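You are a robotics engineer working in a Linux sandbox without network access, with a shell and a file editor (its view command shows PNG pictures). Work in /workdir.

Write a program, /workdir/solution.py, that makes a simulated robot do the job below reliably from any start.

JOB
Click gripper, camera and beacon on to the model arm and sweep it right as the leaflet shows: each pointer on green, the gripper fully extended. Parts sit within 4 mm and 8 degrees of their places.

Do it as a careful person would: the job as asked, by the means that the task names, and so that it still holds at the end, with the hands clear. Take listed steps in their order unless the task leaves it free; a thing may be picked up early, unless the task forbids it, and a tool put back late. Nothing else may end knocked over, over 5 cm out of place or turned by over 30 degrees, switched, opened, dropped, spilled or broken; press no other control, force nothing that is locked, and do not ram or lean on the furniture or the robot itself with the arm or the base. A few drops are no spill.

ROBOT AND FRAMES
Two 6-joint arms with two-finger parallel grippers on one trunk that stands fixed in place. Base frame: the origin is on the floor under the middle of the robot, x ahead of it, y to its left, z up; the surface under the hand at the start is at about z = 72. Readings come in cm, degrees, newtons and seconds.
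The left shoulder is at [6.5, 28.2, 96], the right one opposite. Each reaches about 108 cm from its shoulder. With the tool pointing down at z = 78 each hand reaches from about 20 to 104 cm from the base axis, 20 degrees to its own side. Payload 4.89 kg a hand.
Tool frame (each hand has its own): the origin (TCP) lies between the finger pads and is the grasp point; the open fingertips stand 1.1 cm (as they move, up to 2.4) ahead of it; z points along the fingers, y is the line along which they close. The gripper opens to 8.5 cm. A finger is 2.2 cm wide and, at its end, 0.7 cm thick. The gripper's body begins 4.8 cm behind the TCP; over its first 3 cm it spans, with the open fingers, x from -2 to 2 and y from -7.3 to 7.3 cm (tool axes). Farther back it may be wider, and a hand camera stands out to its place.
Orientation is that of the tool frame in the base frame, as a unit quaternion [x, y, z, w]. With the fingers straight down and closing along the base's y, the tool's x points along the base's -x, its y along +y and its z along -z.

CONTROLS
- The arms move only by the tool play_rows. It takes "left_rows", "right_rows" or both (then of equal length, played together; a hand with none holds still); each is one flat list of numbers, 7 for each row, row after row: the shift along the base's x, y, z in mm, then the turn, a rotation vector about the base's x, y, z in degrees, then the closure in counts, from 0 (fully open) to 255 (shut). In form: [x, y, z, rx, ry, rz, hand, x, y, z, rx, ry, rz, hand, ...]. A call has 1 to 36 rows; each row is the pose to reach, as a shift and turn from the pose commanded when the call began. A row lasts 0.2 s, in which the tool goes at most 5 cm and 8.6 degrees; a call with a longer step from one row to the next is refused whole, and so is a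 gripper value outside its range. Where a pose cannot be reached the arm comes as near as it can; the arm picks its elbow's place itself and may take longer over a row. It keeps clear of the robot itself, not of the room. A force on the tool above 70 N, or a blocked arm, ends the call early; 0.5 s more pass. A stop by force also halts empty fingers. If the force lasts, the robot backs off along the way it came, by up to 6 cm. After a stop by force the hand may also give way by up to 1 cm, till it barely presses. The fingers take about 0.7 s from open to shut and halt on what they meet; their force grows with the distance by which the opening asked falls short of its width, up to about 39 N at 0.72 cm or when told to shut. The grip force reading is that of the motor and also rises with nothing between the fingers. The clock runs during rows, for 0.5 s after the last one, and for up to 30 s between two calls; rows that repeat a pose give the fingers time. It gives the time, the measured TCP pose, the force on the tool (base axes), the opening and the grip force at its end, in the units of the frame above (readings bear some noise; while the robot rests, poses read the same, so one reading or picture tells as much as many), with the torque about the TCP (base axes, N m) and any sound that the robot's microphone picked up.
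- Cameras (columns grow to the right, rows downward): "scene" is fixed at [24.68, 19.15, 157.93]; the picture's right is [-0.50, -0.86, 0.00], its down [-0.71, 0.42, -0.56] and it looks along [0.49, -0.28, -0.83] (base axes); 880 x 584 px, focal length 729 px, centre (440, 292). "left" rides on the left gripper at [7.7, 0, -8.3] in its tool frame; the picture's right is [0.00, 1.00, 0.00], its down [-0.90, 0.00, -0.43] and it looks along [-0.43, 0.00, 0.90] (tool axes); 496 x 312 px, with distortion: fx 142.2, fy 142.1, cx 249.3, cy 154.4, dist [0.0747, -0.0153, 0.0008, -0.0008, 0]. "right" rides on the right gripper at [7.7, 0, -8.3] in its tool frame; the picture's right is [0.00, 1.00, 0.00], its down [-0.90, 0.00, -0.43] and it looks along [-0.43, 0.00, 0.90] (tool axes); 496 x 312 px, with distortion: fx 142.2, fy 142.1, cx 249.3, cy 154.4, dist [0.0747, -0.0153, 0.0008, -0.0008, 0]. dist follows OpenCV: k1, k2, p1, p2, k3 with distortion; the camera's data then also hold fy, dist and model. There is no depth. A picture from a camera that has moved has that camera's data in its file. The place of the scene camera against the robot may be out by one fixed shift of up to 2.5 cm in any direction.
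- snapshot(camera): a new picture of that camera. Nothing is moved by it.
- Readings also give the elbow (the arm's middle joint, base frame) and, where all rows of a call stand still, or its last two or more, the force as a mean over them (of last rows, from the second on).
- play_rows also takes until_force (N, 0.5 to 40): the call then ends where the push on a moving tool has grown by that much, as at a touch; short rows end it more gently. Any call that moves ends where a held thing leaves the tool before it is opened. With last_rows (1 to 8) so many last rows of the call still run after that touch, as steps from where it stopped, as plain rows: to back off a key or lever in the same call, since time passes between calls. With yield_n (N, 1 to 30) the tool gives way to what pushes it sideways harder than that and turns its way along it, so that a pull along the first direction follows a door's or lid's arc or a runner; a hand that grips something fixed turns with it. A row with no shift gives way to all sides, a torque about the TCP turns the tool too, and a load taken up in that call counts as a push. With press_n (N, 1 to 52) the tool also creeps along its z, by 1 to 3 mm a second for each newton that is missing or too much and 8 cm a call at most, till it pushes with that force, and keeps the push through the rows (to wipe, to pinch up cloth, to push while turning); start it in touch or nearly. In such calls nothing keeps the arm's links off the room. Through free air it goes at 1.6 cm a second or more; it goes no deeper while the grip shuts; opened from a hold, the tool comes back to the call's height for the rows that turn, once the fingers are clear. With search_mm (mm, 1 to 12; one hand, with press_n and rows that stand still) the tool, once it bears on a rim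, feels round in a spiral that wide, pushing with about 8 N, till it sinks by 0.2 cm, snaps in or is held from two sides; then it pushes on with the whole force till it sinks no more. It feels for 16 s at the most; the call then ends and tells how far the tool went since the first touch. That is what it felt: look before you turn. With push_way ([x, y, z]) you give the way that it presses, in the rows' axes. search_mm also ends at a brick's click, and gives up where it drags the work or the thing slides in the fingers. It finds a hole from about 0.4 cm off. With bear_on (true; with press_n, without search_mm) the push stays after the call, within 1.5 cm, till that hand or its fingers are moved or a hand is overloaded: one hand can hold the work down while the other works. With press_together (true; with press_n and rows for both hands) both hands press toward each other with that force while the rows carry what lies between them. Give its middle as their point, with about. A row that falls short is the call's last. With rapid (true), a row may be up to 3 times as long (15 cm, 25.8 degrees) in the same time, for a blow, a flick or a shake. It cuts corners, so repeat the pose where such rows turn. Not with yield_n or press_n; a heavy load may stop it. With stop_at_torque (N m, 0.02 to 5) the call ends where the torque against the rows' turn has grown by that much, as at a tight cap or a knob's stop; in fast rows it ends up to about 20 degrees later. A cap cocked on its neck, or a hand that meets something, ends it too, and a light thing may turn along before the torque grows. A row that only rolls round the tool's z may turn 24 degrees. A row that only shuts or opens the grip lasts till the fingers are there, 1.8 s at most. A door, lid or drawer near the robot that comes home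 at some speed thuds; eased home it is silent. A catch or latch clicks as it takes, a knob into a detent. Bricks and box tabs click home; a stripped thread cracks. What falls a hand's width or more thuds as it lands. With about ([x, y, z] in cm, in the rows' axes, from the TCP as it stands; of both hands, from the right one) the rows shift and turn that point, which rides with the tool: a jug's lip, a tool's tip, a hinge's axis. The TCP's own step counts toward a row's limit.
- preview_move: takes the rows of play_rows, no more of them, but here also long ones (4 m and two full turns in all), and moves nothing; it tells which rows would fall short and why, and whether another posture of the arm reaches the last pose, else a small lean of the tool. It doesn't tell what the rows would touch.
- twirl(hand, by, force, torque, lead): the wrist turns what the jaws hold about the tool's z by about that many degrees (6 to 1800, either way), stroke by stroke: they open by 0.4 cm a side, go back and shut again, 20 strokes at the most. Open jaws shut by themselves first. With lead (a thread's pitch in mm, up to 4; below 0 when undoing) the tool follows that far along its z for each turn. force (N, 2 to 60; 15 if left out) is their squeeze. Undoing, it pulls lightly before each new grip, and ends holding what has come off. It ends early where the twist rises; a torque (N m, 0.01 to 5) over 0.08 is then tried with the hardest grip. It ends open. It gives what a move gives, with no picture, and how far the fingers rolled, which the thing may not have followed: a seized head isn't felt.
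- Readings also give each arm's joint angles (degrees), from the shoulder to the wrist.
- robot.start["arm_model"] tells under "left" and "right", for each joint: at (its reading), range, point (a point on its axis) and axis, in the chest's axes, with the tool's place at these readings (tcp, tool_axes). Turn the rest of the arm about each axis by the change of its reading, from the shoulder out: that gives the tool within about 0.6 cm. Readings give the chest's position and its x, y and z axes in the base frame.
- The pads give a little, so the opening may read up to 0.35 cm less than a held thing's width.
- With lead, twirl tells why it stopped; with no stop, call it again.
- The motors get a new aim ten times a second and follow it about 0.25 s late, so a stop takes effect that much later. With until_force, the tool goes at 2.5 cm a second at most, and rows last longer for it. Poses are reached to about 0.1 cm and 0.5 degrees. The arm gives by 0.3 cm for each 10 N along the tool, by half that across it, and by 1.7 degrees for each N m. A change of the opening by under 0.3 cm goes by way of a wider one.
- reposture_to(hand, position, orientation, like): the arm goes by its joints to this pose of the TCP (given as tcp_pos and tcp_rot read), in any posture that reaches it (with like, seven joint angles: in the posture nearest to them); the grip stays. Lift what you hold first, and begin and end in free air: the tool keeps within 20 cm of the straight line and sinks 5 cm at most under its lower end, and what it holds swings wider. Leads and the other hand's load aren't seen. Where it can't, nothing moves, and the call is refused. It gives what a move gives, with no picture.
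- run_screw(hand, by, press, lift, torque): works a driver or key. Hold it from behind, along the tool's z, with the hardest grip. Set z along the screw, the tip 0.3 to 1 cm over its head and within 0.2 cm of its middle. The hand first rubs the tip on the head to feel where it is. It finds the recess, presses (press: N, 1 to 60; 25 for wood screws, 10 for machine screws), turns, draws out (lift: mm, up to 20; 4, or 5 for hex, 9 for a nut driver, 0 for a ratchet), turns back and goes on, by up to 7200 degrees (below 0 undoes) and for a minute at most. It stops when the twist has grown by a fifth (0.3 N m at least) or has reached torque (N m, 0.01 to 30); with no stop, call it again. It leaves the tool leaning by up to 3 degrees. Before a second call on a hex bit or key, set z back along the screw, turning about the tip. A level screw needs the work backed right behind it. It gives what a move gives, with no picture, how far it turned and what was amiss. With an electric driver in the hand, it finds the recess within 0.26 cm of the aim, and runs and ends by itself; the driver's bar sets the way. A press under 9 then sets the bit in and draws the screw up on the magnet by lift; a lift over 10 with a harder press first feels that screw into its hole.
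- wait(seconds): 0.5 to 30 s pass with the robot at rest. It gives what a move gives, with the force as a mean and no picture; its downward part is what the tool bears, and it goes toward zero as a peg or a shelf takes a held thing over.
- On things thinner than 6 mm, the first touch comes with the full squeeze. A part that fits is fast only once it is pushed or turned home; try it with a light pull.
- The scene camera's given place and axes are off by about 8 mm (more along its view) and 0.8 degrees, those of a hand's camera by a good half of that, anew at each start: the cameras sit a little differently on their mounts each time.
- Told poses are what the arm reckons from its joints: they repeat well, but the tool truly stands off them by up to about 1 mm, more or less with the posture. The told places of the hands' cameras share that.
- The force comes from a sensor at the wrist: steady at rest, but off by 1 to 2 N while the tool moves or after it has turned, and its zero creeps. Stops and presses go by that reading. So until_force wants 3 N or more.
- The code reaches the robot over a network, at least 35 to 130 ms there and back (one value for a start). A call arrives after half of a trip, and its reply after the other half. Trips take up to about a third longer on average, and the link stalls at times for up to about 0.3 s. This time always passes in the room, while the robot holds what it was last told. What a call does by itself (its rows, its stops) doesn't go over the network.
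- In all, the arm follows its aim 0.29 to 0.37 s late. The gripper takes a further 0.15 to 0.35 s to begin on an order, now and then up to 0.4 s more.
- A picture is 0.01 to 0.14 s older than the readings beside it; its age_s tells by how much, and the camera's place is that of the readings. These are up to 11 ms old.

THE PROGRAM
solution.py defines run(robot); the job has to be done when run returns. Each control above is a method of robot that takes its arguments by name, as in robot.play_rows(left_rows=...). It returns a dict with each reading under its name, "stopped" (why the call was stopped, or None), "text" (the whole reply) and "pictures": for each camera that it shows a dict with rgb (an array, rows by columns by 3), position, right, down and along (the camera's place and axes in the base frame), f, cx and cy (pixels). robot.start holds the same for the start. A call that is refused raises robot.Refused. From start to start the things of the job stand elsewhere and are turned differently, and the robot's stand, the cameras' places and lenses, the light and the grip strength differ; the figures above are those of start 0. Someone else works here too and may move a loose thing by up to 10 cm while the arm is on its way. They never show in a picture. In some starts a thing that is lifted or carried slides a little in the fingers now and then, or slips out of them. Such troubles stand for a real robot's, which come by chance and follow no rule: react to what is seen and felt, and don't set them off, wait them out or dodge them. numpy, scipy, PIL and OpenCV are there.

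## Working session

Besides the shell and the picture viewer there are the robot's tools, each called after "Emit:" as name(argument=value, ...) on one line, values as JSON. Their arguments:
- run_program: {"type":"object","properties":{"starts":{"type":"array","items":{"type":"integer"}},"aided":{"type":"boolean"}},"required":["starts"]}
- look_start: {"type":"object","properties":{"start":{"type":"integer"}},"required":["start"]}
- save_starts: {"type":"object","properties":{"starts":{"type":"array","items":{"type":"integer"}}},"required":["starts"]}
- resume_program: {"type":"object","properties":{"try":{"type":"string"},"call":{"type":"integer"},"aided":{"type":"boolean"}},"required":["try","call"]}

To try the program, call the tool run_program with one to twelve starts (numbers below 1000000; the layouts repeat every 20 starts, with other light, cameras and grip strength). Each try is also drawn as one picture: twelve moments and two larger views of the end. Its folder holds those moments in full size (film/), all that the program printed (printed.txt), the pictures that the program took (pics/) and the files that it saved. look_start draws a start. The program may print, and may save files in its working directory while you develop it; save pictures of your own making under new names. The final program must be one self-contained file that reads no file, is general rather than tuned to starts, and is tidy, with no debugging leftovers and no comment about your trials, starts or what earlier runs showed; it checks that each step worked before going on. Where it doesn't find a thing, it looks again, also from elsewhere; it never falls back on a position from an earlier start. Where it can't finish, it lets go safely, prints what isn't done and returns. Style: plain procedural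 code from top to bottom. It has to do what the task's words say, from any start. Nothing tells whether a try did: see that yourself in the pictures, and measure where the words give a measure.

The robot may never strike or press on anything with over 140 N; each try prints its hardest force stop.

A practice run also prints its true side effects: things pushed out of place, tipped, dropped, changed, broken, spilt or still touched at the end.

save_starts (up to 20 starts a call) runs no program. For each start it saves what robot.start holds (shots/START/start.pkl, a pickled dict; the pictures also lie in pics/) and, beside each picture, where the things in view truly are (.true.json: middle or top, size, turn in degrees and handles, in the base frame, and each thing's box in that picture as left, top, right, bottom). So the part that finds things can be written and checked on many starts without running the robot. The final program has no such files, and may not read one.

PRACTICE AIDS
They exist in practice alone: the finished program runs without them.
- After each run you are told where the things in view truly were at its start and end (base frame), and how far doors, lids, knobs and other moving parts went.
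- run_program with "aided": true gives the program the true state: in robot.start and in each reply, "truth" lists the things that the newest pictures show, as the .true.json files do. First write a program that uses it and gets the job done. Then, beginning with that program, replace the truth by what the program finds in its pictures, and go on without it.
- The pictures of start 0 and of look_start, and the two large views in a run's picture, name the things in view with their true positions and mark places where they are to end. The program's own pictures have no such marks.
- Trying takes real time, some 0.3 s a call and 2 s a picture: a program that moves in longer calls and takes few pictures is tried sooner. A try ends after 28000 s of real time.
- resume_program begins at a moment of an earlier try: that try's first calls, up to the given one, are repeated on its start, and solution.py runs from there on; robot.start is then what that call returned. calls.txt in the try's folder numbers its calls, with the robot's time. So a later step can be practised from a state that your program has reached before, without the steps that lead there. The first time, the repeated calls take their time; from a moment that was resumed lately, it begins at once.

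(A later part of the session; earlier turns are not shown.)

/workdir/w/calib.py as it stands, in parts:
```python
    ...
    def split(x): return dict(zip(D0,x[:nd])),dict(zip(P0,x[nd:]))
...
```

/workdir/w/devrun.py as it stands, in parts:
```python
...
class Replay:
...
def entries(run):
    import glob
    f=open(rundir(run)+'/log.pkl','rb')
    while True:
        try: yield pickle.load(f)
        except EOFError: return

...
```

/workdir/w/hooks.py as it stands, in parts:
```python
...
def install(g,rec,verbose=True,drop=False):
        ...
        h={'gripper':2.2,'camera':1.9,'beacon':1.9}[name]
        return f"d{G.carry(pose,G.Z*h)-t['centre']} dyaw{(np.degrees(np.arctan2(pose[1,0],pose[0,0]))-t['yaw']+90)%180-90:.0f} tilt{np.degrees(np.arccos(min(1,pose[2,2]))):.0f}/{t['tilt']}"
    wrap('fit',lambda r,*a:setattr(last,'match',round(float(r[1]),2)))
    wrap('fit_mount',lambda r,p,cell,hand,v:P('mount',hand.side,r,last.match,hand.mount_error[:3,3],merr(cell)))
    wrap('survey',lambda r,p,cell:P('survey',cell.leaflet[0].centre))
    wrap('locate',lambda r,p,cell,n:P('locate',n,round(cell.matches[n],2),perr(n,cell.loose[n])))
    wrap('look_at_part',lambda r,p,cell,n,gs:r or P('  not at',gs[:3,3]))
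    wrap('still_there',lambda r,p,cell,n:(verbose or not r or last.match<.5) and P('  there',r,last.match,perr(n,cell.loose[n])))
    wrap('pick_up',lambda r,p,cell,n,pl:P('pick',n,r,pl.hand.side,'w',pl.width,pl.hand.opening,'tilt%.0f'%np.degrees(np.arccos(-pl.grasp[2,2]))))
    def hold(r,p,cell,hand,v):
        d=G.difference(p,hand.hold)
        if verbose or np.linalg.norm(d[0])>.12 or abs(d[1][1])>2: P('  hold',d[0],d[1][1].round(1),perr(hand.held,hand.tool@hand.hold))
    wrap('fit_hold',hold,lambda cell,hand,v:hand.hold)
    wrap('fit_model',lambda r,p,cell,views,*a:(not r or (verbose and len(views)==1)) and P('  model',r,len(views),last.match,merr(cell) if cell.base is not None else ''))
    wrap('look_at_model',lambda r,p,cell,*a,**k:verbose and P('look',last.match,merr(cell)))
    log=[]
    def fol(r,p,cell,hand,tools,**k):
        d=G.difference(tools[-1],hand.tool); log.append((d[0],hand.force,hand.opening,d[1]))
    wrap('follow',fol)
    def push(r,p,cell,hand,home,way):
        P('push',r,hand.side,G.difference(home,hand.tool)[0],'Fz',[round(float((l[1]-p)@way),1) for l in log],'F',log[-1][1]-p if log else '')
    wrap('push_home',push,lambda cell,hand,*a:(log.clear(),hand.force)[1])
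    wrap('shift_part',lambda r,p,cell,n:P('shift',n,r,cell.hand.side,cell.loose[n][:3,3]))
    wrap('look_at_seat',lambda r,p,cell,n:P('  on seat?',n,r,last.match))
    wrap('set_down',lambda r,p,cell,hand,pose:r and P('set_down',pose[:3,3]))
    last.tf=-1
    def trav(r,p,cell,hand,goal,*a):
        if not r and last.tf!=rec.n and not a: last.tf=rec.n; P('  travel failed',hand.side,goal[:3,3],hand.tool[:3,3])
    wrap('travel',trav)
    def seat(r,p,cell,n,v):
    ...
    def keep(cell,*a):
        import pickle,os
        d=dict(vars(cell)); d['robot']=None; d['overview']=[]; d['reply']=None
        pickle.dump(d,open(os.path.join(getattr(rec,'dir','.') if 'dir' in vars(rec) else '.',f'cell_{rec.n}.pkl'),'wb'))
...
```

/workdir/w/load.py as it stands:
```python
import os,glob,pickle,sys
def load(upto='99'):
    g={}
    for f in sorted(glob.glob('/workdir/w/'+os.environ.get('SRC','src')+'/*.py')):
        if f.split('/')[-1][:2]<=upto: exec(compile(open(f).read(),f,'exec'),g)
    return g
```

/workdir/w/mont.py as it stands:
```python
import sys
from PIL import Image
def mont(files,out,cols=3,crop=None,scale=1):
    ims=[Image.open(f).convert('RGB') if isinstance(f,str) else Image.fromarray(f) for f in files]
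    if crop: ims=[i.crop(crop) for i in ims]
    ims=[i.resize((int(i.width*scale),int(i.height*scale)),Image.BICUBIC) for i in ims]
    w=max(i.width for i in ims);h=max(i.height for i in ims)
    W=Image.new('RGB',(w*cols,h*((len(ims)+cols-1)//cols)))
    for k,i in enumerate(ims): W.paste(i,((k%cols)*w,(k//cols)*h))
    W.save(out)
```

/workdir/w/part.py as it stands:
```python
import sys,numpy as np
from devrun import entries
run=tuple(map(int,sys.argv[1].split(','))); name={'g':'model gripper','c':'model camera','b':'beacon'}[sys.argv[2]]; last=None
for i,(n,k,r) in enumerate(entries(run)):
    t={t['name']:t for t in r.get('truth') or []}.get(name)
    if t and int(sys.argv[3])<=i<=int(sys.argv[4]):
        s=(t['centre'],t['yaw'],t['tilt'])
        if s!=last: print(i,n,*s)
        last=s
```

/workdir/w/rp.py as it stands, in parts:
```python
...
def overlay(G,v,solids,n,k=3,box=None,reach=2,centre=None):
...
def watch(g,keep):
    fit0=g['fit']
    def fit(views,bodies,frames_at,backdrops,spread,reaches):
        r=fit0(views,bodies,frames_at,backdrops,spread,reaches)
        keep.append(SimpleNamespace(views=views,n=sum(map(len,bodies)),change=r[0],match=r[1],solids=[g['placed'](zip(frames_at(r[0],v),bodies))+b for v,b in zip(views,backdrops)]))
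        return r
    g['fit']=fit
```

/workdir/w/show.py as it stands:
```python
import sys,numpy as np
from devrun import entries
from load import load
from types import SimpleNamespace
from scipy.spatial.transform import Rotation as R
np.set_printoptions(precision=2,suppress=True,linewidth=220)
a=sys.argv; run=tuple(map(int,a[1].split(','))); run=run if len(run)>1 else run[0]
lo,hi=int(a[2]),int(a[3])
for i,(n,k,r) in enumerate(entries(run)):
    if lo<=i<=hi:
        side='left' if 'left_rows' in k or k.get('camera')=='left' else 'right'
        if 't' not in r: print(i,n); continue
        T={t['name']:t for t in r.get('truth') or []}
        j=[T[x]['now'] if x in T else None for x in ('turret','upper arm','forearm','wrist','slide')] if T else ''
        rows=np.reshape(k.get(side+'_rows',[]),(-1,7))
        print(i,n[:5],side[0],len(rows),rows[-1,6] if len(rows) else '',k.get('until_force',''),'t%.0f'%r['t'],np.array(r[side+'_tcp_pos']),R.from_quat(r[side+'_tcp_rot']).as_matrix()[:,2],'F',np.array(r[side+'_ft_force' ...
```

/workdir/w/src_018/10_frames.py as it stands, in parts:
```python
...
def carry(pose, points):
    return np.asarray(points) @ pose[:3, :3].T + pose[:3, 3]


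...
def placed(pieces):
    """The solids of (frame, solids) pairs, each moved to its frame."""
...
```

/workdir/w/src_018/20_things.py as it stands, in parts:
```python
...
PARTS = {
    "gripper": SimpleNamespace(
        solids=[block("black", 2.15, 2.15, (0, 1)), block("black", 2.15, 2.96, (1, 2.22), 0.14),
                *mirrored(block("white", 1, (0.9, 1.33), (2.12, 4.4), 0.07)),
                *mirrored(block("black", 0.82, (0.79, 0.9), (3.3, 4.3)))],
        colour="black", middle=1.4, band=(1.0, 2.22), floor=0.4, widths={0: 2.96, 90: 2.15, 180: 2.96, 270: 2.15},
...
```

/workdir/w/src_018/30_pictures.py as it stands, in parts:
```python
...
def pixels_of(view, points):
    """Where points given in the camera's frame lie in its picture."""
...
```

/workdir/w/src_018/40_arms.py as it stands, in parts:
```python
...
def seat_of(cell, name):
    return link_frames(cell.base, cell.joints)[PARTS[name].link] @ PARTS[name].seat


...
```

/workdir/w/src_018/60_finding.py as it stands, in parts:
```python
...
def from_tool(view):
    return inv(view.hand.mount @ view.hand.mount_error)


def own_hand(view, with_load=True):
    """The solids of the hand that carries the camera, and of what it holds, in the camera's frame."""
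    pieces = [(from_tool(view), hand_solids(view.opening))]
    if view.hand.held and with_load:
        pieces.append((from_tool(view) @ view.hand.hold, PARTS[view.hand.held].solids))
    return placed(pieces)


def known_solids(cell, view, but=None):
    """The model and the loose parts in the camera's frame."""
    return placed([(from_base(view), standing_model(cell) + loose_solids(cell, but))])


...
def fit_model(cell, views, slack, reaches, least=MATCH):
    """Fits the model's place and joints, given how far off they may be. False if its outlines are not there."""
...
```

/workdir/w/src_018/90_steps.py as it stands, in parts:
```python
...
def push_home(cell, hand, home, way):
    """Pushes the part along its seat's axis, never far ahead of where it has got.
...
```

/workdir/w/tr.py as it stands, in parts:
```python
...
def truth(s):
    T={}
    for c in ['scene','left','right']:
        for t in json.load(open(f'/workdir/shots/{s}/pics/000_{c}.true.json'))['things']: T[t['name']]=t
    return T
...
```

```bash
cd /workdir/w; export OMP_NUM_THREADS=1 OPENBLAS_NUM_THREADS=1; cat rp.py holds.py; python show.py 18,7 108 166 | cut -c1-170; python part.py 18,7 b 100 170; grep -h "beacon\|push" ../runs/018*/printed.txt | grep -A7 "locate beacon" | cut -c1-170
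```

```text
from load import load
from devrun import *
from types import SimpleNamespace
from mont import mont
import cv2
np.set_printoptions(precision=2,suppress=True,linewidth=200)
def overlay(G,v,solids,n,k=3,box=None,reach=2,centre=None):
    e=G.find_edges(v,solids,n,reach)
    im=np.clip(v.image*200,0,255).astype(np.uint8); im=cv2.resize(im,None,fx=k,fy=k,interpolation=cv2.INTER_CUBIC)
    if e is not None:
        for q in G.pixels_of(v,e.points): cv2.circle(im,tuple(int(c*k) for c in q),0,(255,255,0),-1)
        for q,w,o in zip(e.pixels,e.weight,e.offset): cv2.circle(im,tuple(int(c*k) for c in q),1 if k>3 else 0,(255,0,255) if w>.3 and abs(o)<.7 else (0,200,255) if w<=.3 else (255,0,0),-1)
    if box:
        c=centre if centre is not None else np.median(e.pixels,0) if e is not None else (248,156)
        c=np.clip(np.array(c).astype(int),(box//2,box//2),(496-box//2,312-box//2)); im=im[(c[1]-box//2)*k:(c[1]+box//2)*k,(c[0]-box//2)*k:(c[0]+box//2)*k]
    return im
def watch(g,keep):
    fit0=g['fit']
    def fit(views,bodies,frames_at,backdrops,spread,reaches):
        r=fit0(views,bodies,frames_at,backdrops,spread,reaches)
        keep.append(SimpleNamespace(views=views,n=sum(map(len,bodies)),change=r[0],match=r[1],solids=[g['placed'](zip(frames_at(r[0],v),bodies))+b for v,b in zip(views,backdrops)]))
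        return r
    g['fit']=fit
from rp import *
import sys,io,contextlib
ims=[]
for a in sys.argv[1:]:
    run=tuple(map(int,a.split(',')))
    g=load('99'); G=SimpleNamespace(**g); f0=g['fit_hold']; rp=Replay(run[:2],run[2] if len(run)>2 else 10**9)
    keep=[]; watch(g,keep)
    def fh(cell,hand,v):
        h0=hand.hold; keep.clear(); r=f0(cell,hand,v)
        if hand.held=='camera' or run[1]==19:
            S=G.placed([(G.from_tool(v)@hand.hold,G.PARTS[hand.held].solids)])
            c=G.pixels_of(v,G.carry(G.from_tool(v)@hand.hold,G.Z*1.9))
            e=G.find_edges(v,S+G.own_hand(v,False)+G.known_solids(cell,v),len(S),2)
            print(run,rp.n,r,np.array([k.match for k in keep]),0 if e is None else len(e.weight))
            im=overlay(G,v,S+G.own_hand(v,False)+G.known_solids(cell,v),len(S),k=4,box=80,centre=c); im=np.ascontiguousarray(im)
            cv2.putText(im,f'{run[1]}:{rp.n} {r}',(3,15),0,.5,(255,0,0)); ims.append(im)
        return r
    g['fit_hold']=fh
    try: g['run'](rp)
    except End as e: print(e)
while len(ims)%4: ims.append(ims[0]*0)
cv2.imwrite('o.png',np.vstack([np.hstack(ims[i:i+4]) for i in range(0,len(ims),4)])[...,::-1])
108 play_ l 4 142.0  t247 [80.75 13.77 81.06] [ 0.39  0.22 -0.9 ] F [ 1.1 -0.9 -2.2] M [ 0.14 -0.05  0.14] 3.77 0.1   [-45.0, -90.0, -0.0, 89.6, -0.0]
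109 play_ l 17 142.0  t252 [83.03 14.5  81.14] [ 0.    0.07 -1.  ] F [ 1.4 -0.6 -4. ] M [0.08 0.11 0.14] 3.77 0.1   [-45.0, -90.0, -0.0, 89.6, -0.0]
110 snapshot
111 play_ l 11 142.0 6 t254 [83.14 14.85 76.19] [ 0.    0.07 -1.  ] F [ 0.6 -0.4  0.9] M [0.02 0.07 0.  ] 3.77 0.0   [-45.0, -90.0, -0.0, 89.6, -0.0]
112 snapshot
113 play_ l 4 253.0  t257 [83.13 14.84 76.18] [ 0.    0.07 -1.  ] F [0.2 0.  0.7] M [-0.04  0.04  0.  ] 2.12 21.6   [-45.0, -90.0, -0.0, 89.6, -0.0]
114 play_ l 9 253.0  t259 [83.09 14.82 79.66] [ 0.    0.07 -1.  ] F [ 0.4 -0.8 -0.6] M [ 0.1   0.04 -0.01] 2.12 21.4   [-45.0, -90.0, -0.0, 89.6, -0.0]
115 play_ l 26 253.0  t265 [ 80.91   4.33 101.04] [ 0.03  0.05 -1.  ] F [0.  0.5 0.3] M [-0.05  0.03 -0.03] 2.12 21.7   [-45.0, -90.0, -0.0, 89.6, -0.0]
116 play_ l 26 253.0  t271 [ 62.06 -14.34  82.01] [ 0.06 -0.04 -1.  ] F [-1.4  1.9  3.9] M [-0.21 -0.09 -0.12] 2.12 22.0   [-45.0, -90.0, -0.0, 89.6, -0.0]
117 play_ l 3 253.0  t273 [ 62.7  -14.22  80.81] [ 0.05 -0.04 -1.  ] F [-2.1  1.6  3.4] M [-0.19 -0.19 -0.14] 2.12 22.0   [-45.0, -90.0, -0.0, 89.6, -0.0]
118 snapshot
119 play_ l 6 253.0  t275 [ 62.68 -14.16  78.79] [ 0.05 -0.04 -1.  ] F [-1.2  1.6  3.9] M [-0.15 -0.04 -0.15] 2.12 22.2   [-45.0, -90.0, -0.0, 89.6, -0.0]
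120 snapshot
121 play_ l 3 253.0  t277 [ 62.71 -14.23  78.4 ] [ 0.05 -0.04 -1.  ] F [-2.1  1.5  3.6] M [-0.17 -0.17 -0.12] 2.12 22.5   [-45.0, -90.0, -0.0, 89.6, -0.0]
122 play_ l 5 253.0  t278 [ 62.7  -14.22  78.24] [ 0.06 -0.03 -1.  ] F [-3.5  2.9  8.8] M [-0.14 -0.19 -0.13] 2.12 21.7   [-45.0, -90.0, -0.0, 89.6, -0.0]
123 play_ l 3 253.0  t280 [ 62.67 -14.19  78.2 ] [ 0.06 -0.03 -1.  ] F [-4.1  3.3  9.4] M [-0.09 -0.14 -0.12] 2.12 20.9   [-45.0, -90.0, -0.0, 89.6, -0.0]
124 play_ l 3 253.0  t281 [ 62.65 -14.16  78.16] [ 0.06 -0.03 -1.  ] F [-4.5  3.9 11.6] M [-0.08 -0.1  -0.12] 2.12 21.8   [-45.0, -90.0, -0.0, 89.6, -0.0]
125 play_ l 3 253.0  t282 [ 62.64 -14.19  77.63] [ 0.05 -0.03 -1.  ] F [-3.4  4.4  4.7] M [-0.09  0.03 -0.13] 2.12 21.9   [-45.0, -90.0, -0.0, 89.6, -0.0]
126 play_ l 6 253.0  t284 [ 62.7  -14.26  79.08] [ 0.06 -0.04 -1.  ] F [-1.7  1.5  3.2] M [-0.17 -0.13 -0.16] 2.12 21.8   [-45.0, -90.0, -0.0, 89.6, -0.0]
127 play_ l 2 253.0  t285 [ 62.71 -14.26  78.79] [ 0.05 -0.04 -1.  ] F [-2.5  1.5  3.3] M [-0.15 -0.23 -0.14] 2.12 22.3   [-45.0, -90.0, -0.0, 89.6, -0.0]
128 snapshot
129 play_ l 3 253.0  t287 [ 62.69 -14.25  78.43] [ 0.05 -0.04 -1.  ] F [-1.3  1.7  4.3] M [-0.17 -0.07 -0.14] 2.12 21.9   [-45.0, -90.0, -0.0, 89.6, -0.0]
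130 play_ l 4 253.0  t289 [ 62.67 -14.22  78.23] [ 0.05 -0.04 -1.  ] F [-2.3  2.4  6.5] M [-0.16 -0.11 -0.14] 2.12 21.8   [-45.0, -90.0, -0.0, 89.6, -0.0]
131 play_ l 3 253.0  t290 [ 62.66 -14.19  78.19] [ 0.06 -0.03 -1.  ] F [-3.9  3.8 10. ] M [-0.14 -0.16 -0.13] 2.12 21.5   [-45.0, -90.0, -0.0, 89.6, -0.0]
132 play_ l 3 253.0  t291 [ 62.65 -14.18  78.15] [ 0.05 -0.03 -1.  ] F [-5.3  5.3 11.5] M [-0.08 -0.11 -0.13] 2.12 22.7   [-45.0, -90.0, -0.0, 89.6, -0.0]
133 play_ l 3 253.0  t293 [ 62.64 -14.16  77.61] [ 0.05 -0.03 -1.  ] F [-4.1  4.2  4.6] M [-0.07 -0.15 -0.13] 2.12 22.1   [-45.0, -90.0, -0.0, 89.6, -0.0]
134 play_ l 6 253.0  t295 [ 62.74 -14.22  79.05] [ 0.05 -0.04 -1.  ] F [-2.1  1.4  3.5] M [-0.13 -0.17 -0.14] 2.12 21.9   [-45.0, -90.0, -0.0, 89.6, -0.0]
135 play_ l 2 253.0  t296 [ 62.73 -14.23  78.79] [ 0.05 -0.04 -1.  ] F [-2.3  1.6  3.7] M [-0.15 -0.21 -0.14] 2.12 21.6   [-45.0, -90.0, -0.0, 89.6, -0.0]
136 snapshot
137 play_ l 3 253.0  t297 [ 62.59 -14.31  78.4 ] [ 0.05 -0.04 -1.  ] F [-2.2  2.3  3.6] M [-0.27 -0.21 -0.13] 2.12 21.9   [-45.0, -90.0, -0.0, 89.6, -0.0]
138 play_ l 5 253.0  t299 [ 62.65 -14.31  78.27] [ 0.06 -0.03 -1.  ] F [-3.3  4.6  8.3] M [-0.21 -0.19 -0.12] 2.12 21.9   [-45.0, -90.0, -0.0, 89.6, -0.0]
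139 play_ l 3 253.0  t300 [ 62.62 -14.27  78.23] [ 0.06 -0.03 -1.  ] F [-2.2  4.4  8.8] M [-0.04 -0.14 -0.12] 2.12 22.1   [-45.0, -90.0, -0.0, 89.6, -0.0]
140 play_ l 3 253.0  t302 [ 62.63 -14.27  78.21] [ 0.06 -0.03 -1.  ] F [-3.2  6.5 11.5] M [ 0.03 -0.05 -0.12] 2.12 22.2   [-45.0, -90.0, -0.0, 89.6, -0.0]
141 play_ l 3 253.0  t303 [ 62.64 -14.25  78.19] [ 0.06 -0.03 -1.  ] F [-3.6  7.6 13.2] M [-0.01  0.   -0.12] 2.12 22.2   [-45.0, -90.0, -0.0, 89.6, -0.0]
142 play_ l 6 253.0  t305 [ 62.61 -14.35  79.09] [ 0.06 -0.04 -1.  ] F [-1.6  1.2  3.3] M [-0.11 -0.11 -0.15] 2.12 21.5   [-45.0, -90.0, -0.0, 89.6, -0.0]
143 play_ l 2 253.0  t306 [ 62.69 -14.2   78.8 ] [ 0.05 -0.04 -1.  ] F [-2.   0.9  2.9] M [-0.07 -0.2  -0.12] 2.12 21.5   [-45.0, -90.0, -0.0, 89.6, -0.0]
144 snapshot
145 play_ l 3 253.0  t308 [ 62.78 -14.04  78.43] [ 0.05 -0.04 -1.  ] F [-2.2  1.3  3.5] M [-0.13 -0.22 -0.14] 2.12 21.8   [-45.0, -90.0, -0.0, 89.6, -0.0]
146 play_ l 4 253.0  t309 [ 62.76 -14.05  78.23] [ 0.05 -0.04 -1.  ] F [-3.3  1.2  6.1] M [-0.11 -0.17 -0.13] 2.12 21.3   [-45.0, -90.0, -0.0, 89.6, -0.0]
147 play_ l 3 253.0  t311 [ 62.72 -14.07  78.18] [ 0.06 -0.03 -1.  ] F [-5.5  1.7 10.1] M [-0.2  -0.04 -0.15] 2.12 21.5   [-45.0, -90.0, -0.0, 89.6, -0.0]
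148 play_ l 3 253.0  t312 [ 62.68 -14.07  78.14] [ 0.06 -0.03 -1.  ] F [-5.8  2.1 11.5] M [-0.24  0.05 -0.14] 2.12 21.9   [-45.0, -90.0, -0.0, 89.6, -0.0]
149 play_ l 3 253.0  t314 [ 62.66 -14.08  77.61] [ 0.06 -0.03 -1.  ] F [-4.1  1.   4.1] M [-0.35 -0.03 -0.14] 2.12 21.6   [-45.0, -90.0, -0.0, 89.6, -0.0]
150 play_ l 6 253.0  t316 [ 62.76 -14.04  79.04] [ 0.06 -0.03 -1.  ] F [-1.3  1.3  3.4] M [-0.12 -0.1  -0.14] 2.12 21.9   [-45.0, -90.0, -0.0, 89.6, -0.0]
151 play_ l 2 253.0  t317 [ 62.73 -14.15  78.84] [ 0.06 -0.03 -1.  ] F [-1.8  2.4  3.3] M [-0.28 -0.16 -0.16] 2.12 21.7   [-45.0, -90.0, -0.0, 89.6, -0.0]
152 snapshot
153 play_ l 3 253.0  t318 [ 62.82 -14.29  78.44] [ 0.06 -0.03 -1.  ] F [-1.9  1.8  3.6] M [-0.21 -0.14 -0.14] 2.12 21.5   [-45.0, -90.0, -0.0, 89.6, -0.0]
154 play_ l 4 253.0  t320 [ 62.84 -14.31  78.37] [ 0.06 -0.03 -1.  ] F [-3.2  2.5  9.2] M [-0.15 -0.09 -0.15] 2.12 22.4   [-45.0, -90.0, -0.0, 89.6, -0.0]
155 play_ l 2 253.0  t321 [ 62.83 -14.32  78.37] [ 0.06 -0.03 -1.  ] F [-3.   2.   9.6] M [-0.12 -0.05 -0.14] 2.12 21.4   [-45.0, -90.0, -0.0, 89.6, -0.0]
156 play_ l 2 253.0  t322 [ 62.83 -14.33  78.37] [ 0.06 -0.03 -1.  ] F [-3.3  2.9 11.5] M [-0.16  0.01 -0.14] 2.12 21.8   [-45.0, -90.0, -0.0, 89.6, -0.0]
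157 play_ l 2 253.0  t323 [ 62.83 -14.35  78.37] [ 0.06 -0.03 -1.  ] F [-3.8  3.2 13.7] M [-0.12 -0.01 -0.14] 2.12 21.7   [-45.0, -90.0, -0.0, 89.6, -0.0]
158 play_ l 6 253.0  t325 [ 62.83 -14.28  79.05] [ 0.06 -0.03 -1.  ] F [-1.9  1.8  3.3] M [-0.19 -0.16 -0.15] 2.12 22.0   [-45.0, -90.0, -0.0, 89.6, -0.0]
159 play_ l 2 253.0  t326 [ 62.7  -14.25  78.8 ] [ 0.06 -0.03 -1.  ] F [-2.3  1.5  3.5] M [-0.15 -0.2  -0.14] 2.12 22.3   [-45.0, -90.0, -0.0, 89.6, -0.0]
160 snapshot
161 play_ l 4 253.0  t328 [ 62.55 -14.03  78.46] [ 0.06 -0.03 -1.  ] F [-2.4  1.9  4. ] M [-0.21 -0.24 -0.13] 2.12 22.0   [-45.0, -90.0, -0.0, 89.6, -0.0]
162 play_ l 4 253.0  t330 [ 62.49 -14.1   78.17] [ 0.06 -0.03 -1.  ] F [-1.   1.9  4.3] M [-0.2  -0.12 -0.15] 2.12 21.8   [-45.0, -90.0, -0.0, 89.6, -0.0]
163 play_ l 4 253.0  t331 [ 62.51 -14.11  77.81] [ 0.06 -0.03 -1.  ] F [-2.3  2.2  4.1] M [-0.3  -0.3  -0.11] 2.12 21.5   [-45.0, -90.0, -0.0, 89.6, -0.0]
164 play_ l 4 253.0  t333 [ 62.53 -14.12  77.52] [ 0.06 -0.03 -1.  ] F [-2.   1.9  4.8] M [-0.22 -0.16 -0.11] 2.12 21.7   [-45.0, -90.0, -0.0, 89.6, -0.0]
165 play_ l 4 253.0  t334 [ 62.54 -14.09  77.39] [ 0.06 -0.03 -1.  ] F [-2.2  3.7  9. ] M [-0.29 -0.16 -0.11] 2.12 22.4  snap [-45.0, -90.0, -0.0, 89.6, -0.0]
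166 play_ l 4 143.0  t336 [ 62.55 -14.08  77.39] [ 0.06 -0.03 -1.  ] F [-2.   1.7  3.7] M [-0.18 -0.16 -0.13] 3.71 0.0   [-45.0, -90.0, -0.0, 89.6, -0.0]
100 snapshot [83.0, 15.0, 73.9] 124.0 0
113 play_rows [83.1, 15.0, 73.9] 124.0 0
114 play_rows [83.1, 15.0, 77.4] 124.0 0
115 play_rows [81.0, 4.5, 98.7] 89.0 1
116 play_rows [62.2, -14.5, 79.7] -3.0 1
117 play_rows [62.8, -14.3, 78.5] -3.0 1
119 play_rows [62.8, -14.3, 76.5] -3.0 1
121 play_rows [62.8, -14.4, 76.1] -3.0 1
122 play_rows [62.8, -14.3, 75.9] -3.0 1
125 play_rows [62.8, -14.3, 75.4] -3.0 1
126 play_rows [62.8, -14.4, 76.8] -3.0 1
127 play_rows [62.8, -14.4, 76.5] -3.0 1
129 play_rows [62.8, -14.4, 76.2] -3.0 1
130 play_rows [62.8, -14.4, 76.0] -3.0 1
131 play_rows [62.8, -14.3, 75.9] -3.0 1
133 play_rows [62.8, -14.3, 75.3] -3.0 1
134 play_rows [62.9, -14.3, 76.8] -3.0 1
135 play_rows [62.9, -14.4, 76.5] -3.0 1
137 play_rows [62.7, -14.4, 76.1] -3.0 1
138 play_rows [62.8, -14.4, 76.0] -3.0 1
140 play_rows [62.8, -14.4, 75.9] -3.0 1
142 play_rows [62.7, -14.5, 76.8] -3.0 1
143 play_rows [62.8, -14.3, 76.5] -3.0 1
145 play_rows [62.9, -14.1, 76.1] -3.0 1
146 play_rows [62.9, -14.2, 75.9] -3.0 1
147 play_rows [62.8, -14.2, 75.9] -3.0 1
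149 play_rows [62.8, -14.2, 75.3] -3.0 1
150 play_rows [62.9, -14.1, 76.8] -3.0 1
151 play_rows [62.9, -14.3, 76.5] -3.0 1
153 play_rows [63.0, -14.4, 76.2] -3.0 1
154 play_rows [63.0, -14.4, 76.1] -3.0 1
157 play_rows [63.0, -14.5, 76.1] -3.0 1
158 play_rows [63.0, -14.4, 76.7] -3.0 1
159 play_rows [62.8, -14.4, 76.5] -3.0 1
161 play_rows [62.7, -14.2, 76.2] -3.0 1
162 play_rows [62.6, -14.2, 75.9] -3.0 1
163 play_rows [62.7, -14.2, 75.5] -3.0 1
164 play_rows [62.7, -14.2, 75.2] -3.0 1
165 play_rows [62.7, -14.2, 75.1] -3.0 0
[115] locate beacon 0.72 d[ 0.04 -0.    0.05] dyaw-32 tilt0/0
[123] pick beacon True left w 2.13 2.16 tilt4
[133] push (True, 0.0) left [-0.04 -0.02  0.05] Fz [0.8, 0.3, 1.6, 5.1] F [-1.9  1.4  5.1]
[328] end db[0.1  0.09 0.03] yaw0.1 j[ -0.1 105.8  43.1  48.2   3. ] dj[-0.05 -0.08  0.17 -0.27 -0.11] ['gripper', 'camera', 'beacon'] cpu 35
[99] push (True, 0.0) left [0.03 0.   0.13] Fz [-0.2, 0.2, 4.0] F [0.  0.8 4. ]
[128] push (True, 0.0) left [ 0.04  0.04 -0.1 ] Fz [0.6, 2.1, -1.3] F [ 2.4  1.5 -1.3]
[143] locate beacon 0.68 d[-0.04 -0.04  0.09] dyaw35 tilt1/0
[150] pick beacon True left w 2.13 2.16 tilt4
[159] push (True, 0.0) left [-0.1   0.01  0.26] Fz [3.7, -0.1, 1.3, 5.8] F [-5.7  3.   5.8]
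[323] end db[ 0.06 -0.07  0.02] yaw-0.2 j[ -0.1  106.2   44.2   45.1    2.95] dj[ 0.25 -0.06 -0.05  0.09 -0.1 ] ['gripper', 'camera', 'beacon'] cpu 36
[114] push (True, 0.0) right [0.01 0.01 0.02] Fz [-0.3, -0.4, 3.7] F [-0.6  0.   3.7]
[145] push (True, 0.0) right [ 0.04  0.   -0.08] Fz [-0.5, 0.2, 4.2] F [ 0.1 -0.1  4.2]
[160] locate beacon 0.66 d[-0.   -0.02  0.2 ] dyaw32 tilt1/0
[167] pick beacon True right w 2.13 2.13 tilt4
[175] push (True, 0.0) right [-0.09  0.08  0.2 ] Fz [-0.5, 0.9, 7.4] F [-4.9  0.3  7.4]
[361] end db[-0.   -0.07  0.02] yaw-0.0 j[ -0.3  106.1   42.6   48.2    2.95] dj[ 0.02  0.02 -0.02 -0.13 -0.04] ['gripper', 'camera', 'beacon'] cpu 44
[53] push (True, 0.0) left [-0.    0.02 -0.08] Fz [0.2, -0.0, -0.1, 1.7] F [0.3 0.8 1.7]
[71] push (True, 0.0) right [-0.01  0.11 -0.01] Fz [0.4, 0.1, 1.3, 5.0] F [-0.2  2.9  5. ]
[121] push (True, 0.0) right [-0.06  0.01  0.03] Fz [0.1, 2.3, 5.0, 5.3] F [0.9 0.6 5.3]
[137] locate beacon 0.72 d[-0.04  0.07  0.04] dyaw41 tilt1/0
[144] pick beacon True left w 2.13 2.11 tilt8
[153] push (True, 0.0) left [-0.02  0.02  0.06] Fz [0.4, 1.0, 0.1, 2.3] F [-0.9  1.   2.3]
[309] end db[ 0.02 -0.09  0.07] yaw0.3 j[ -0.  106.3  42.9  47.4   3. ] dj[-0.24 -0.08  0.05  0.14 -0.06] ['gripper', 'camera', 'beacon'] cpu 36
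[53] push (True, 0.0) left [-0.04  0.05 -0.06] Fz [-0.4, -0.8, 1.7, 4.1] F [0.2 0.5 4.1]
[147] push (True, 0.0) left [-0.05  0.08  0.01] Fz [-0.6, -0.6, 1.2, 3.3, -0.6] F [ 1.1  1.  -0.6]
[160] locate beacon 0.67 d[0.07 0.05 0.08] dyaw-15 tilt0/0
[168] pick beacon True left w 2.13 2.12 tilt4
[179] push (True, 0.0) left [ 0.02 -0.02  0.02] Fz [0.2, 0.7, 0.1, -0.2, 0.1, 1.5] F [ 3.4 -2.8  1.5]
[349] end db[ 0.03 -0.11 -0.01] yaw0.1 j[ -4.1  107.4   43.5   49.1    2.92] dj[ 0.13 -0.21  0.15 -0.32 -0.1 ] ['gripper', 'camera', 'beacon'] cpu 46
[94] push (True, 0.0) right [-0.03 -0.    0.02] Fz [0.6, 5.3, -0.4, 5.3] F [-3.2 -0.6  5.3]
[125] push (True, 0.0) right [-0.06  0.05  0.05] Fz [1.4, 0.1] F [-3.8 -0.3  0.1]
[139] locate beacon 0.55 d[ 0.   -0.    0.14] dyaw-47 tilt2/0
[147] pick beacon True left w 2.13 2.16 tilt4
[156] push (True, 0.0) left [-0.06  0.06  0.21] Fz [0.5, -0.4, 0.0, 5.4] F [-3.   2.5  5.4]
[295] end db[0.03 0.16 0.06] yaw0.0 j[  0.  105.7  43.5  47.7   3. ] dj[-0.04  0.34 -0.24 -0.28 -0.08] ['gripper', 'camera', 'beacon'] cpu 34
[53] push (True, 0.0) left [ 0.02  0.01 -0.03] Fz [1.8, 0.3, 3.1, 5.9] F [-0.8  1.7  5.9]
[85] push (True, 0.0) left [-0.03  0.01 -0.03] Fz [0.0, 2.0, 5.2] F [-0.3  1.   5.2]
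[107] locate beacon 0.61 d[0.11 0.02 0.09] dyaw63 tilt1/0
[114] pick beacon True left w 2.13 2.12 tilt4
[125] push (False, np.float64(0.9240161954866579)) left [-0.07 -0.    0.39] Fz [5.2, 5.8, 8.0, 1.1] F [-1.3  2.9  1.1]
[133] push (False, np.float64(0.9171659785282174)) left [-0.08  0.03  0.38] Fz [2.2, 5.7, 7.2, 0.3] F [-2.8  2.5  0.3]
[141] push (False, np.float64(0.9770452099946993)) left [0.01 0.1  0.96] Fz [4.7, 5.2, 7.9, 9.6] F [-1.4  5.3  9.6]
[149] push (False, np.float64(0.9082402508192047)) left [-0.15 -0.04  0.38] Fz [2.6, 6.6, 8.0, 0.6] F [-1.9 -0.3  0.6]
[157] push (False, np.float64(1.1386508943290892)) left [-0.03 -0.09  1.14] Fz [5.6, 6.0, 7.9, 10.1] F [-1.9  1.4 10.1]
[165] push (True, 0.0) left [ 0.01 -0.02  0.16] Fz [0.3, 0.1, 0.8, 5.0] F [0.2 1.8 5. ]
```

```bash
cd /workdir/w; export OMP_NUM_THREADS=1 OPENBLAS_NUM_THREADS=1; cat calib3.py | head -60; python - <<'E'
from devrun import *
for i,(n,k,r) in enumerate(entries((18,7))):
    if i==100:
        for t in r['truth']:
            if t['name'] in('beacon',) or 'socket' in t['name'] or 'seat' in t['name']: print(t)
        break
E
cat > b1.py <<'E'
from rp import *
import sys,os
ims=[]
for a in sys.argv[1:]:
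    run=tuple(map(int,a.split(',')))
    g=load('99'); G=SimpleNamespace(**g); f0=g['fit_hold']; rp=Replay(run[:2],run[2] if len(run)>2 else 10**9)
    keep=[]; watch(g,keep)
    def fh(cell,hand,v):
        h0=hand.hold; keep.clear(); r=f0(cell,hand,v)
        if hand.held=='beacon':
            S=G.placed([(G.from_tool(v)@hand.hold,G.PARTS[hand.held].solids)])
            c=G.pixels_of(v,G.carry(G.from_tool(v)@hand.hold,G.Z*1.9))
            t=np.array(rp.truth['beacon']['centre'])
            print(run,rp.n,np.array([k.match for k in keep]).max().round(2),'before',G.carry(h0,G.Z*1.9),'after',G.carry(hand.hold,G.Z*1.9),hand.hold[:3,2],'true',G.carry(np.linalg.inv(hand.tool),t))
            im=overlay(G,v,S+G.own_hand(v,False)+G.known_solids(cell,v),len(S),k=6,box=64,centre=c); im=np.ascontiguousarray(im)
            cv2.putText(im,f'{run[1]}:{rp.n}',(3,15),0,.5,(255,0,0)); ims.append(im)
        return r
    g['fit_hold']=fh
    import io,contextlib
    try: g['run'](rp)
    except End as e: print(e)
while len(ims)%4: ims.append(ims[0]*0)
cv2.imwrite('o.png',np.vstack([np.hstack(ims[i:i+4]) for i in range(0,len(ims),4)])[...,::-1])
E
SRC=src_018 python b1.py 18,7,130 18,12,160 18,15,176 18,3,157 | grep -v "^   \["
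```

```text
from calib import *
Dm,Pm=pickle.load(open('D.pkl','rb'))
V=shots('004_start9',[5,7,9,11])+shots('003_start9',[10,16])
ims=[]
def tipz(w): return 1.1+.93*(np.sqrt(5.715**2-(w/2-.5)**2)-4.31)
for v in V:
    C=inv(v.camera@frame([Pm[v.key+c] for c in'xyz'],[Pm[v.key+c] for c in'abc']))@v.tool; w=v.opening; t=tipz(w); print(w,t,inv(C).round(3)[:3,3])
    so=[]
    for s in(1,-1):
        so.append(block('black',2.2,tuple(sorted((s*w/2,s*(w/2+.7)))),(t-3.75,t)))
        so.append(solid('black',[(x,s*y,z) for x in(-1.95,1.95) for y,z in[(w/2+.25,t-4.2),(w/2+1.3,t-4.2),(1.9,-8),(.7,-8)]]))
        so.append(solid('black',[(x,s*y,z) for x in(-1.35,1.35) for y,z in[(w/2+.7,t-3.9),(w/2+3.1,t-4.3),(w/2+3.1,t-5.6),(w/2+.7,t-5.6)]]))
    so.append(block('black',6,7.5,(-12,-6.3)))
    so=placed([(C,so)]); k=4
    im=np.clip(255*(v.image/1.3).clip(0,1)**.5,0,255).astype(np.uint8); im=cv2.resize(im,None,fx=k,fy=k,interpolation=cv2.INTER_CUBIC)
    for s in so:
        for a in s.points:
            for b in s.points:
                P=np.linspace(a,b,40); 
                if (np.abs(P[20]@s.planes[:,:3].T+s.planes[:,3])<1e-3).sum()>=2:
                    for q in pixels_of(v,P[P[:,2]>.5]): cv2.circle(im,tuple(int(c*k) for c in np.clip(q,-99,999)),0,(255,255,0),-1)
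    ims.append(im[150*k:,80*k:330*k])
mont(ims,'b.png',cols=2)
{'name': 'beacon', 'centre': [83.0, 15.0, 73.9], 'size': [2.3, 2.3, 3.8], 'yaw': 124.0, 'tilt': 0, 'foot_top_z': [72.0, 75.8]}
(18, 7, 130) 118 0.27 before [0.02 0.   2.18] after [0.02 0.   2.18] [-0.07  0.   -1.  ] true [ 0.02 -0.01  2.31]
(18, 7, 130) 120 0.22 before [0.02 0.   2.18] after [0.02 0.   2.18] [-0.07  0.   -1.  ] true [-0.02 -0.05  2.3 ]
(18, 7, 130) 128 0.21 before [0.02 0.   2.18] after [0.02 0.   2.18] [-0.07  0.   -1.  ] true [ 0.   -0.07  2.3 ]
diverged at 131: play_rows vs play_rows
(18, 12, 160) 152 0.27 before [ 0.05 -0.    2.15] after [ 0.05 -0.    2.15] [-0.07  0.   -1.  ] true [0.03 0.05 2.36]
(18, 12, 160) 154 0.22 before [ 0.05 -0.    2.15] after [ 0.05 -0.    2.15] [-0.07  0.   -1.  ] true [-0.02  0.04  2.32]
diverged at 161: play_rows vs play_rows
(18, 15, 176) 169 0.29 before [0.03 0.   2.12] after [0.06 0.   2.21] [-0.07  0.   -1.  ] true [ 0.02 -0.01  2.38]
(18, 15, 176) 171 0.23 before [0.06 0.   2.21] after [0.06 0.   2.21] [-0.07  0.   -1.  ] true [ 0.01 -0.05  2.41]
diverged at 177: play_rows vs play_rows
(18, 3, 157) 149 0.23 before [-0.    0.    2.23] after [-0.    0.    2.23] [-0.07  0.   -1.  ] true [-0.03  0.    2.43]
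(18, 3, 157) 151 0.2 before [-0.    0.    2.23] after [-0.    0.    2.23] [-0.07  0.   -1.  ] true [-0.02  0.08  2.38]
diverged at 158: play_rows vs play_rows
```

View /workdir/w/o.png

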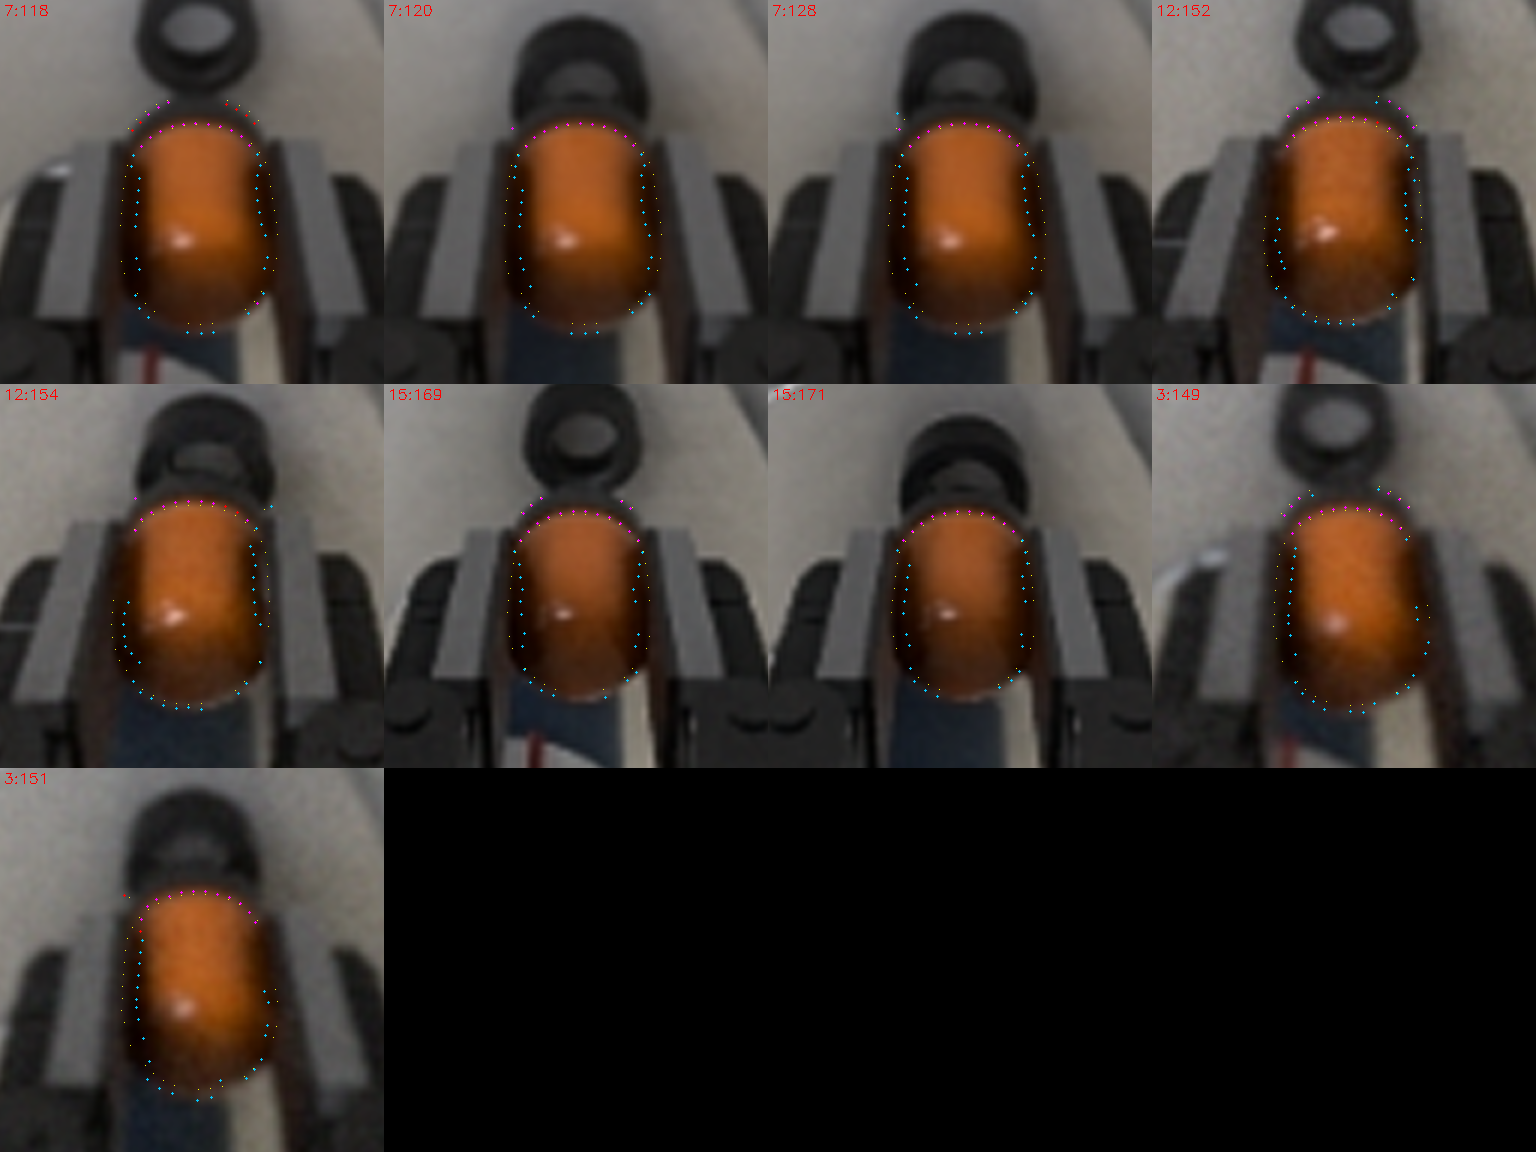

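```bash
cd /workdir/w; export OMP_NUM_THREADS=1 OPENBLAS_NUM_THREADS=1; cat > b2.py <<'E'
from rp import *
import sys,os,pickle,copy
cases=[]
for a in sys.argv[1:]:
    run=tuple(map(int,a.split(',')))
    g=load('99'); G=SimpleNamespace(**g); rp=Replay(run[:2],run[2] if len(run)>2 else 10**9)
    log=[]
    def snap(cell):
        d=dict(vars(cell)); d['robot']=None; d['overview']=[]; d['reply']=None; return d
    def fm(cell,views,*a,**k):
        h=cell.hand
        if h.held and len(views)==1: log.append(copy.deepcopy((SimpleNamespace(**snap(cell)),views[0])))
        return G.fit_model(cell,views,*a,**k)
    g['fit_model']=fm
    def ph(cell,hand,home,way):
        f0=hand.force; r=G.push_home(cell,hand,home,way)
        if r[0]:
            n=hand.held; F=hand.force-f0
            got=G.carry(hand.tool@hand.hold,G.Z*.5)+0.02*(F-way*(F@way))
            cases.append(copy.deepcopy((run,n,list(log),got,hand.tool,hand.hold,rp.truth[{'beacon':'beacon'}.get(n,'model '+n)])))
            R=hand.tool[:3,:3]
            print(run[:2],n,hand.side,'tilt%.0f'%np.degrees(np.arccos(-hand.hold[2,2])),'F',F@R,*[(G.carry(G.seat_of(c,n),G.Z*.5)-got)@R for c in [l[0] for l in log[:2]]+[cell]],flush=True)
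            log.clear()
        return r
    g['push_home']=ph
    try: g['run'](rp)
    except End as e: pass
pickle.dump(cases,open('ins_%s.pkl'%sys.argv[1][:5].replace(',','_'),'wb'))
E
(SRC=src_018 python b2.py 18,7,170 18,12,162 18,15,178 18,3,160 | grep -v "^   \[" > o1.txt &  SRC=src_018 python b2.py 18,2,182 18,11,135 18,19,155 | grep -v "^   \[" > o2.txt; wait); cat o1.txt o2.txt
```

```text
(18, 7) gripper left tilt25 F [-3.07  1.77 -5.08] [ 0.1  -0.04 -0.05] [ 0.05 -0.05 -0.02] [ 0.02 -0.03 -0.04]
(18, 7) camera left tilt4 F [ 0.84 -0.92 -5.16] [ 0.04  0.03 -0.04] [ 0.01  0.07 -0.08] [ 0.01  0.05 -0.03]
(18, 7) beacon left tilt4 F [ 0.37  1.66 -5.04] [-0.18 -0.03  0.14] [-0.14 -0.    0.17] [-0.17 -0.02  0.18]
(18, 12) gripper left tilt0 F [ 0.49 -0.56 -4.01] [0.18 0.33 0.29] [-0.   -0.01  0.17] [-0.06 -0.01  0.13]
(18, 12) camera left tilt4 F [-2.86 -0.65  1.06] [ 0.13  0.02 -0.1 ] [ 0.11  0.03 -0.07] [ 0.12  0.02 -0.09]
(18, 12) beacon left tilt4 F [ 6.02 -0.26 -6.23] [-0.13  0.04  0.25] [-0.21  0.02  0.26] [-0.2   0.04  0.28]
(18, 15) gripper right tilt0 F [ 0.46  0.41 -3.7 ] [ 0.06 -0.01  0.09] [0.01 0.   0.03] [0.01 0.01 0.02]
(18, 15) camera right tilt0 F [ 0.02 -0.13 -4.2 ] [ 0.03 -0.   -0.04] [-0.    0.02 -0.05] [ 0.02  0.03 -0.08]
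(18, 15) beacon right tilt4 F [ 3.85 -2.18 -7.7 ] [-0.17 -0.04  0.24] [-0.17  0.01  0.22] [-0.19  0.01  0.22]
(18, 3) gripper right tilt8 F [ 1.99  1.84 -5.6 ] [-0.17 -0.02  0.01] [-0.08 -0.04  0.04] [-0.09 -0.05  0.03]
(18, 3) camera right tilt12 F [ 2.82  2.48 -0.66] [-0.11 -0.1   0.04] [-0.09 -0.11  0.04] [-0.06 -0.13  0.07]
(18, 3) beacon left tilt4 F [ 3.47  0.64 -5.65] [-0.08  0.19  0.16] [-0.12  0.02  0.21] [-0.15 -0.03  0.22]
(18, 2) gripper left tilt25 F [-1.56  0.53 -3.79] [-0.08 -0.07  0.02] [-0.09 -0.06  0.02] [-0.09 -0.03 -0.02]
(18, 2) camera left tilt12 F [-1.33 -0.09  0.89] [ 0.11 -0.08 -0.02] [ 0.08 -0.08 -0.02] [ 0.05 -0.1  -0.  ]
(18, 2) beacon left tilt4 F [-4.44 -0.75 -1.17] [ 0.17  0.01 -0.06] [ 0.15  0.03 -0.  ] [0.14 0.02 0.01]
(18, 11) gripper right tilt0 F [ 1.21 -0.8  -6.22] [ 0.04  0.13 -0.01] [ 0.01  0.1  -0.  ] [0.02 0.1  0.  ]
(18, 11) camera right tilt4 F [-0.52 -1.14 -4.97] [-0.04  0.16 -0.03] [ 0.    0.08 -0.07] [-0.01  0.04 -0.05]
(18, 11) beacon left tilt4 F [ 1.99  0.26 -5.25] [-0.09  0.15 -0.04] [-0.05  0.05  0.04] [-0.07  0.04  0.05]
(18, 19) gripper right tilt8 F [-2.59  2.17 -4.69] [ 0.15 -0.11 -0.04] [ 0.1  -0.11 -0.01] [ 0.09 -0.11 -0.03]
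(18, 19) camera right tilt12 F [-2.15 -0.22 -4.96] [ 0.04 -0.14  0.07] [ 0.03 -0.07 -0.01] [-0.01 -0.04  0.04]
(18, 19) beacon left tilt8 F [ 0.56  1.01 -2.4 ] [-0.09 -0.21  0.  ] [-0.01 -0.06  0.05] [-0.01 -0.05  0.06]
```

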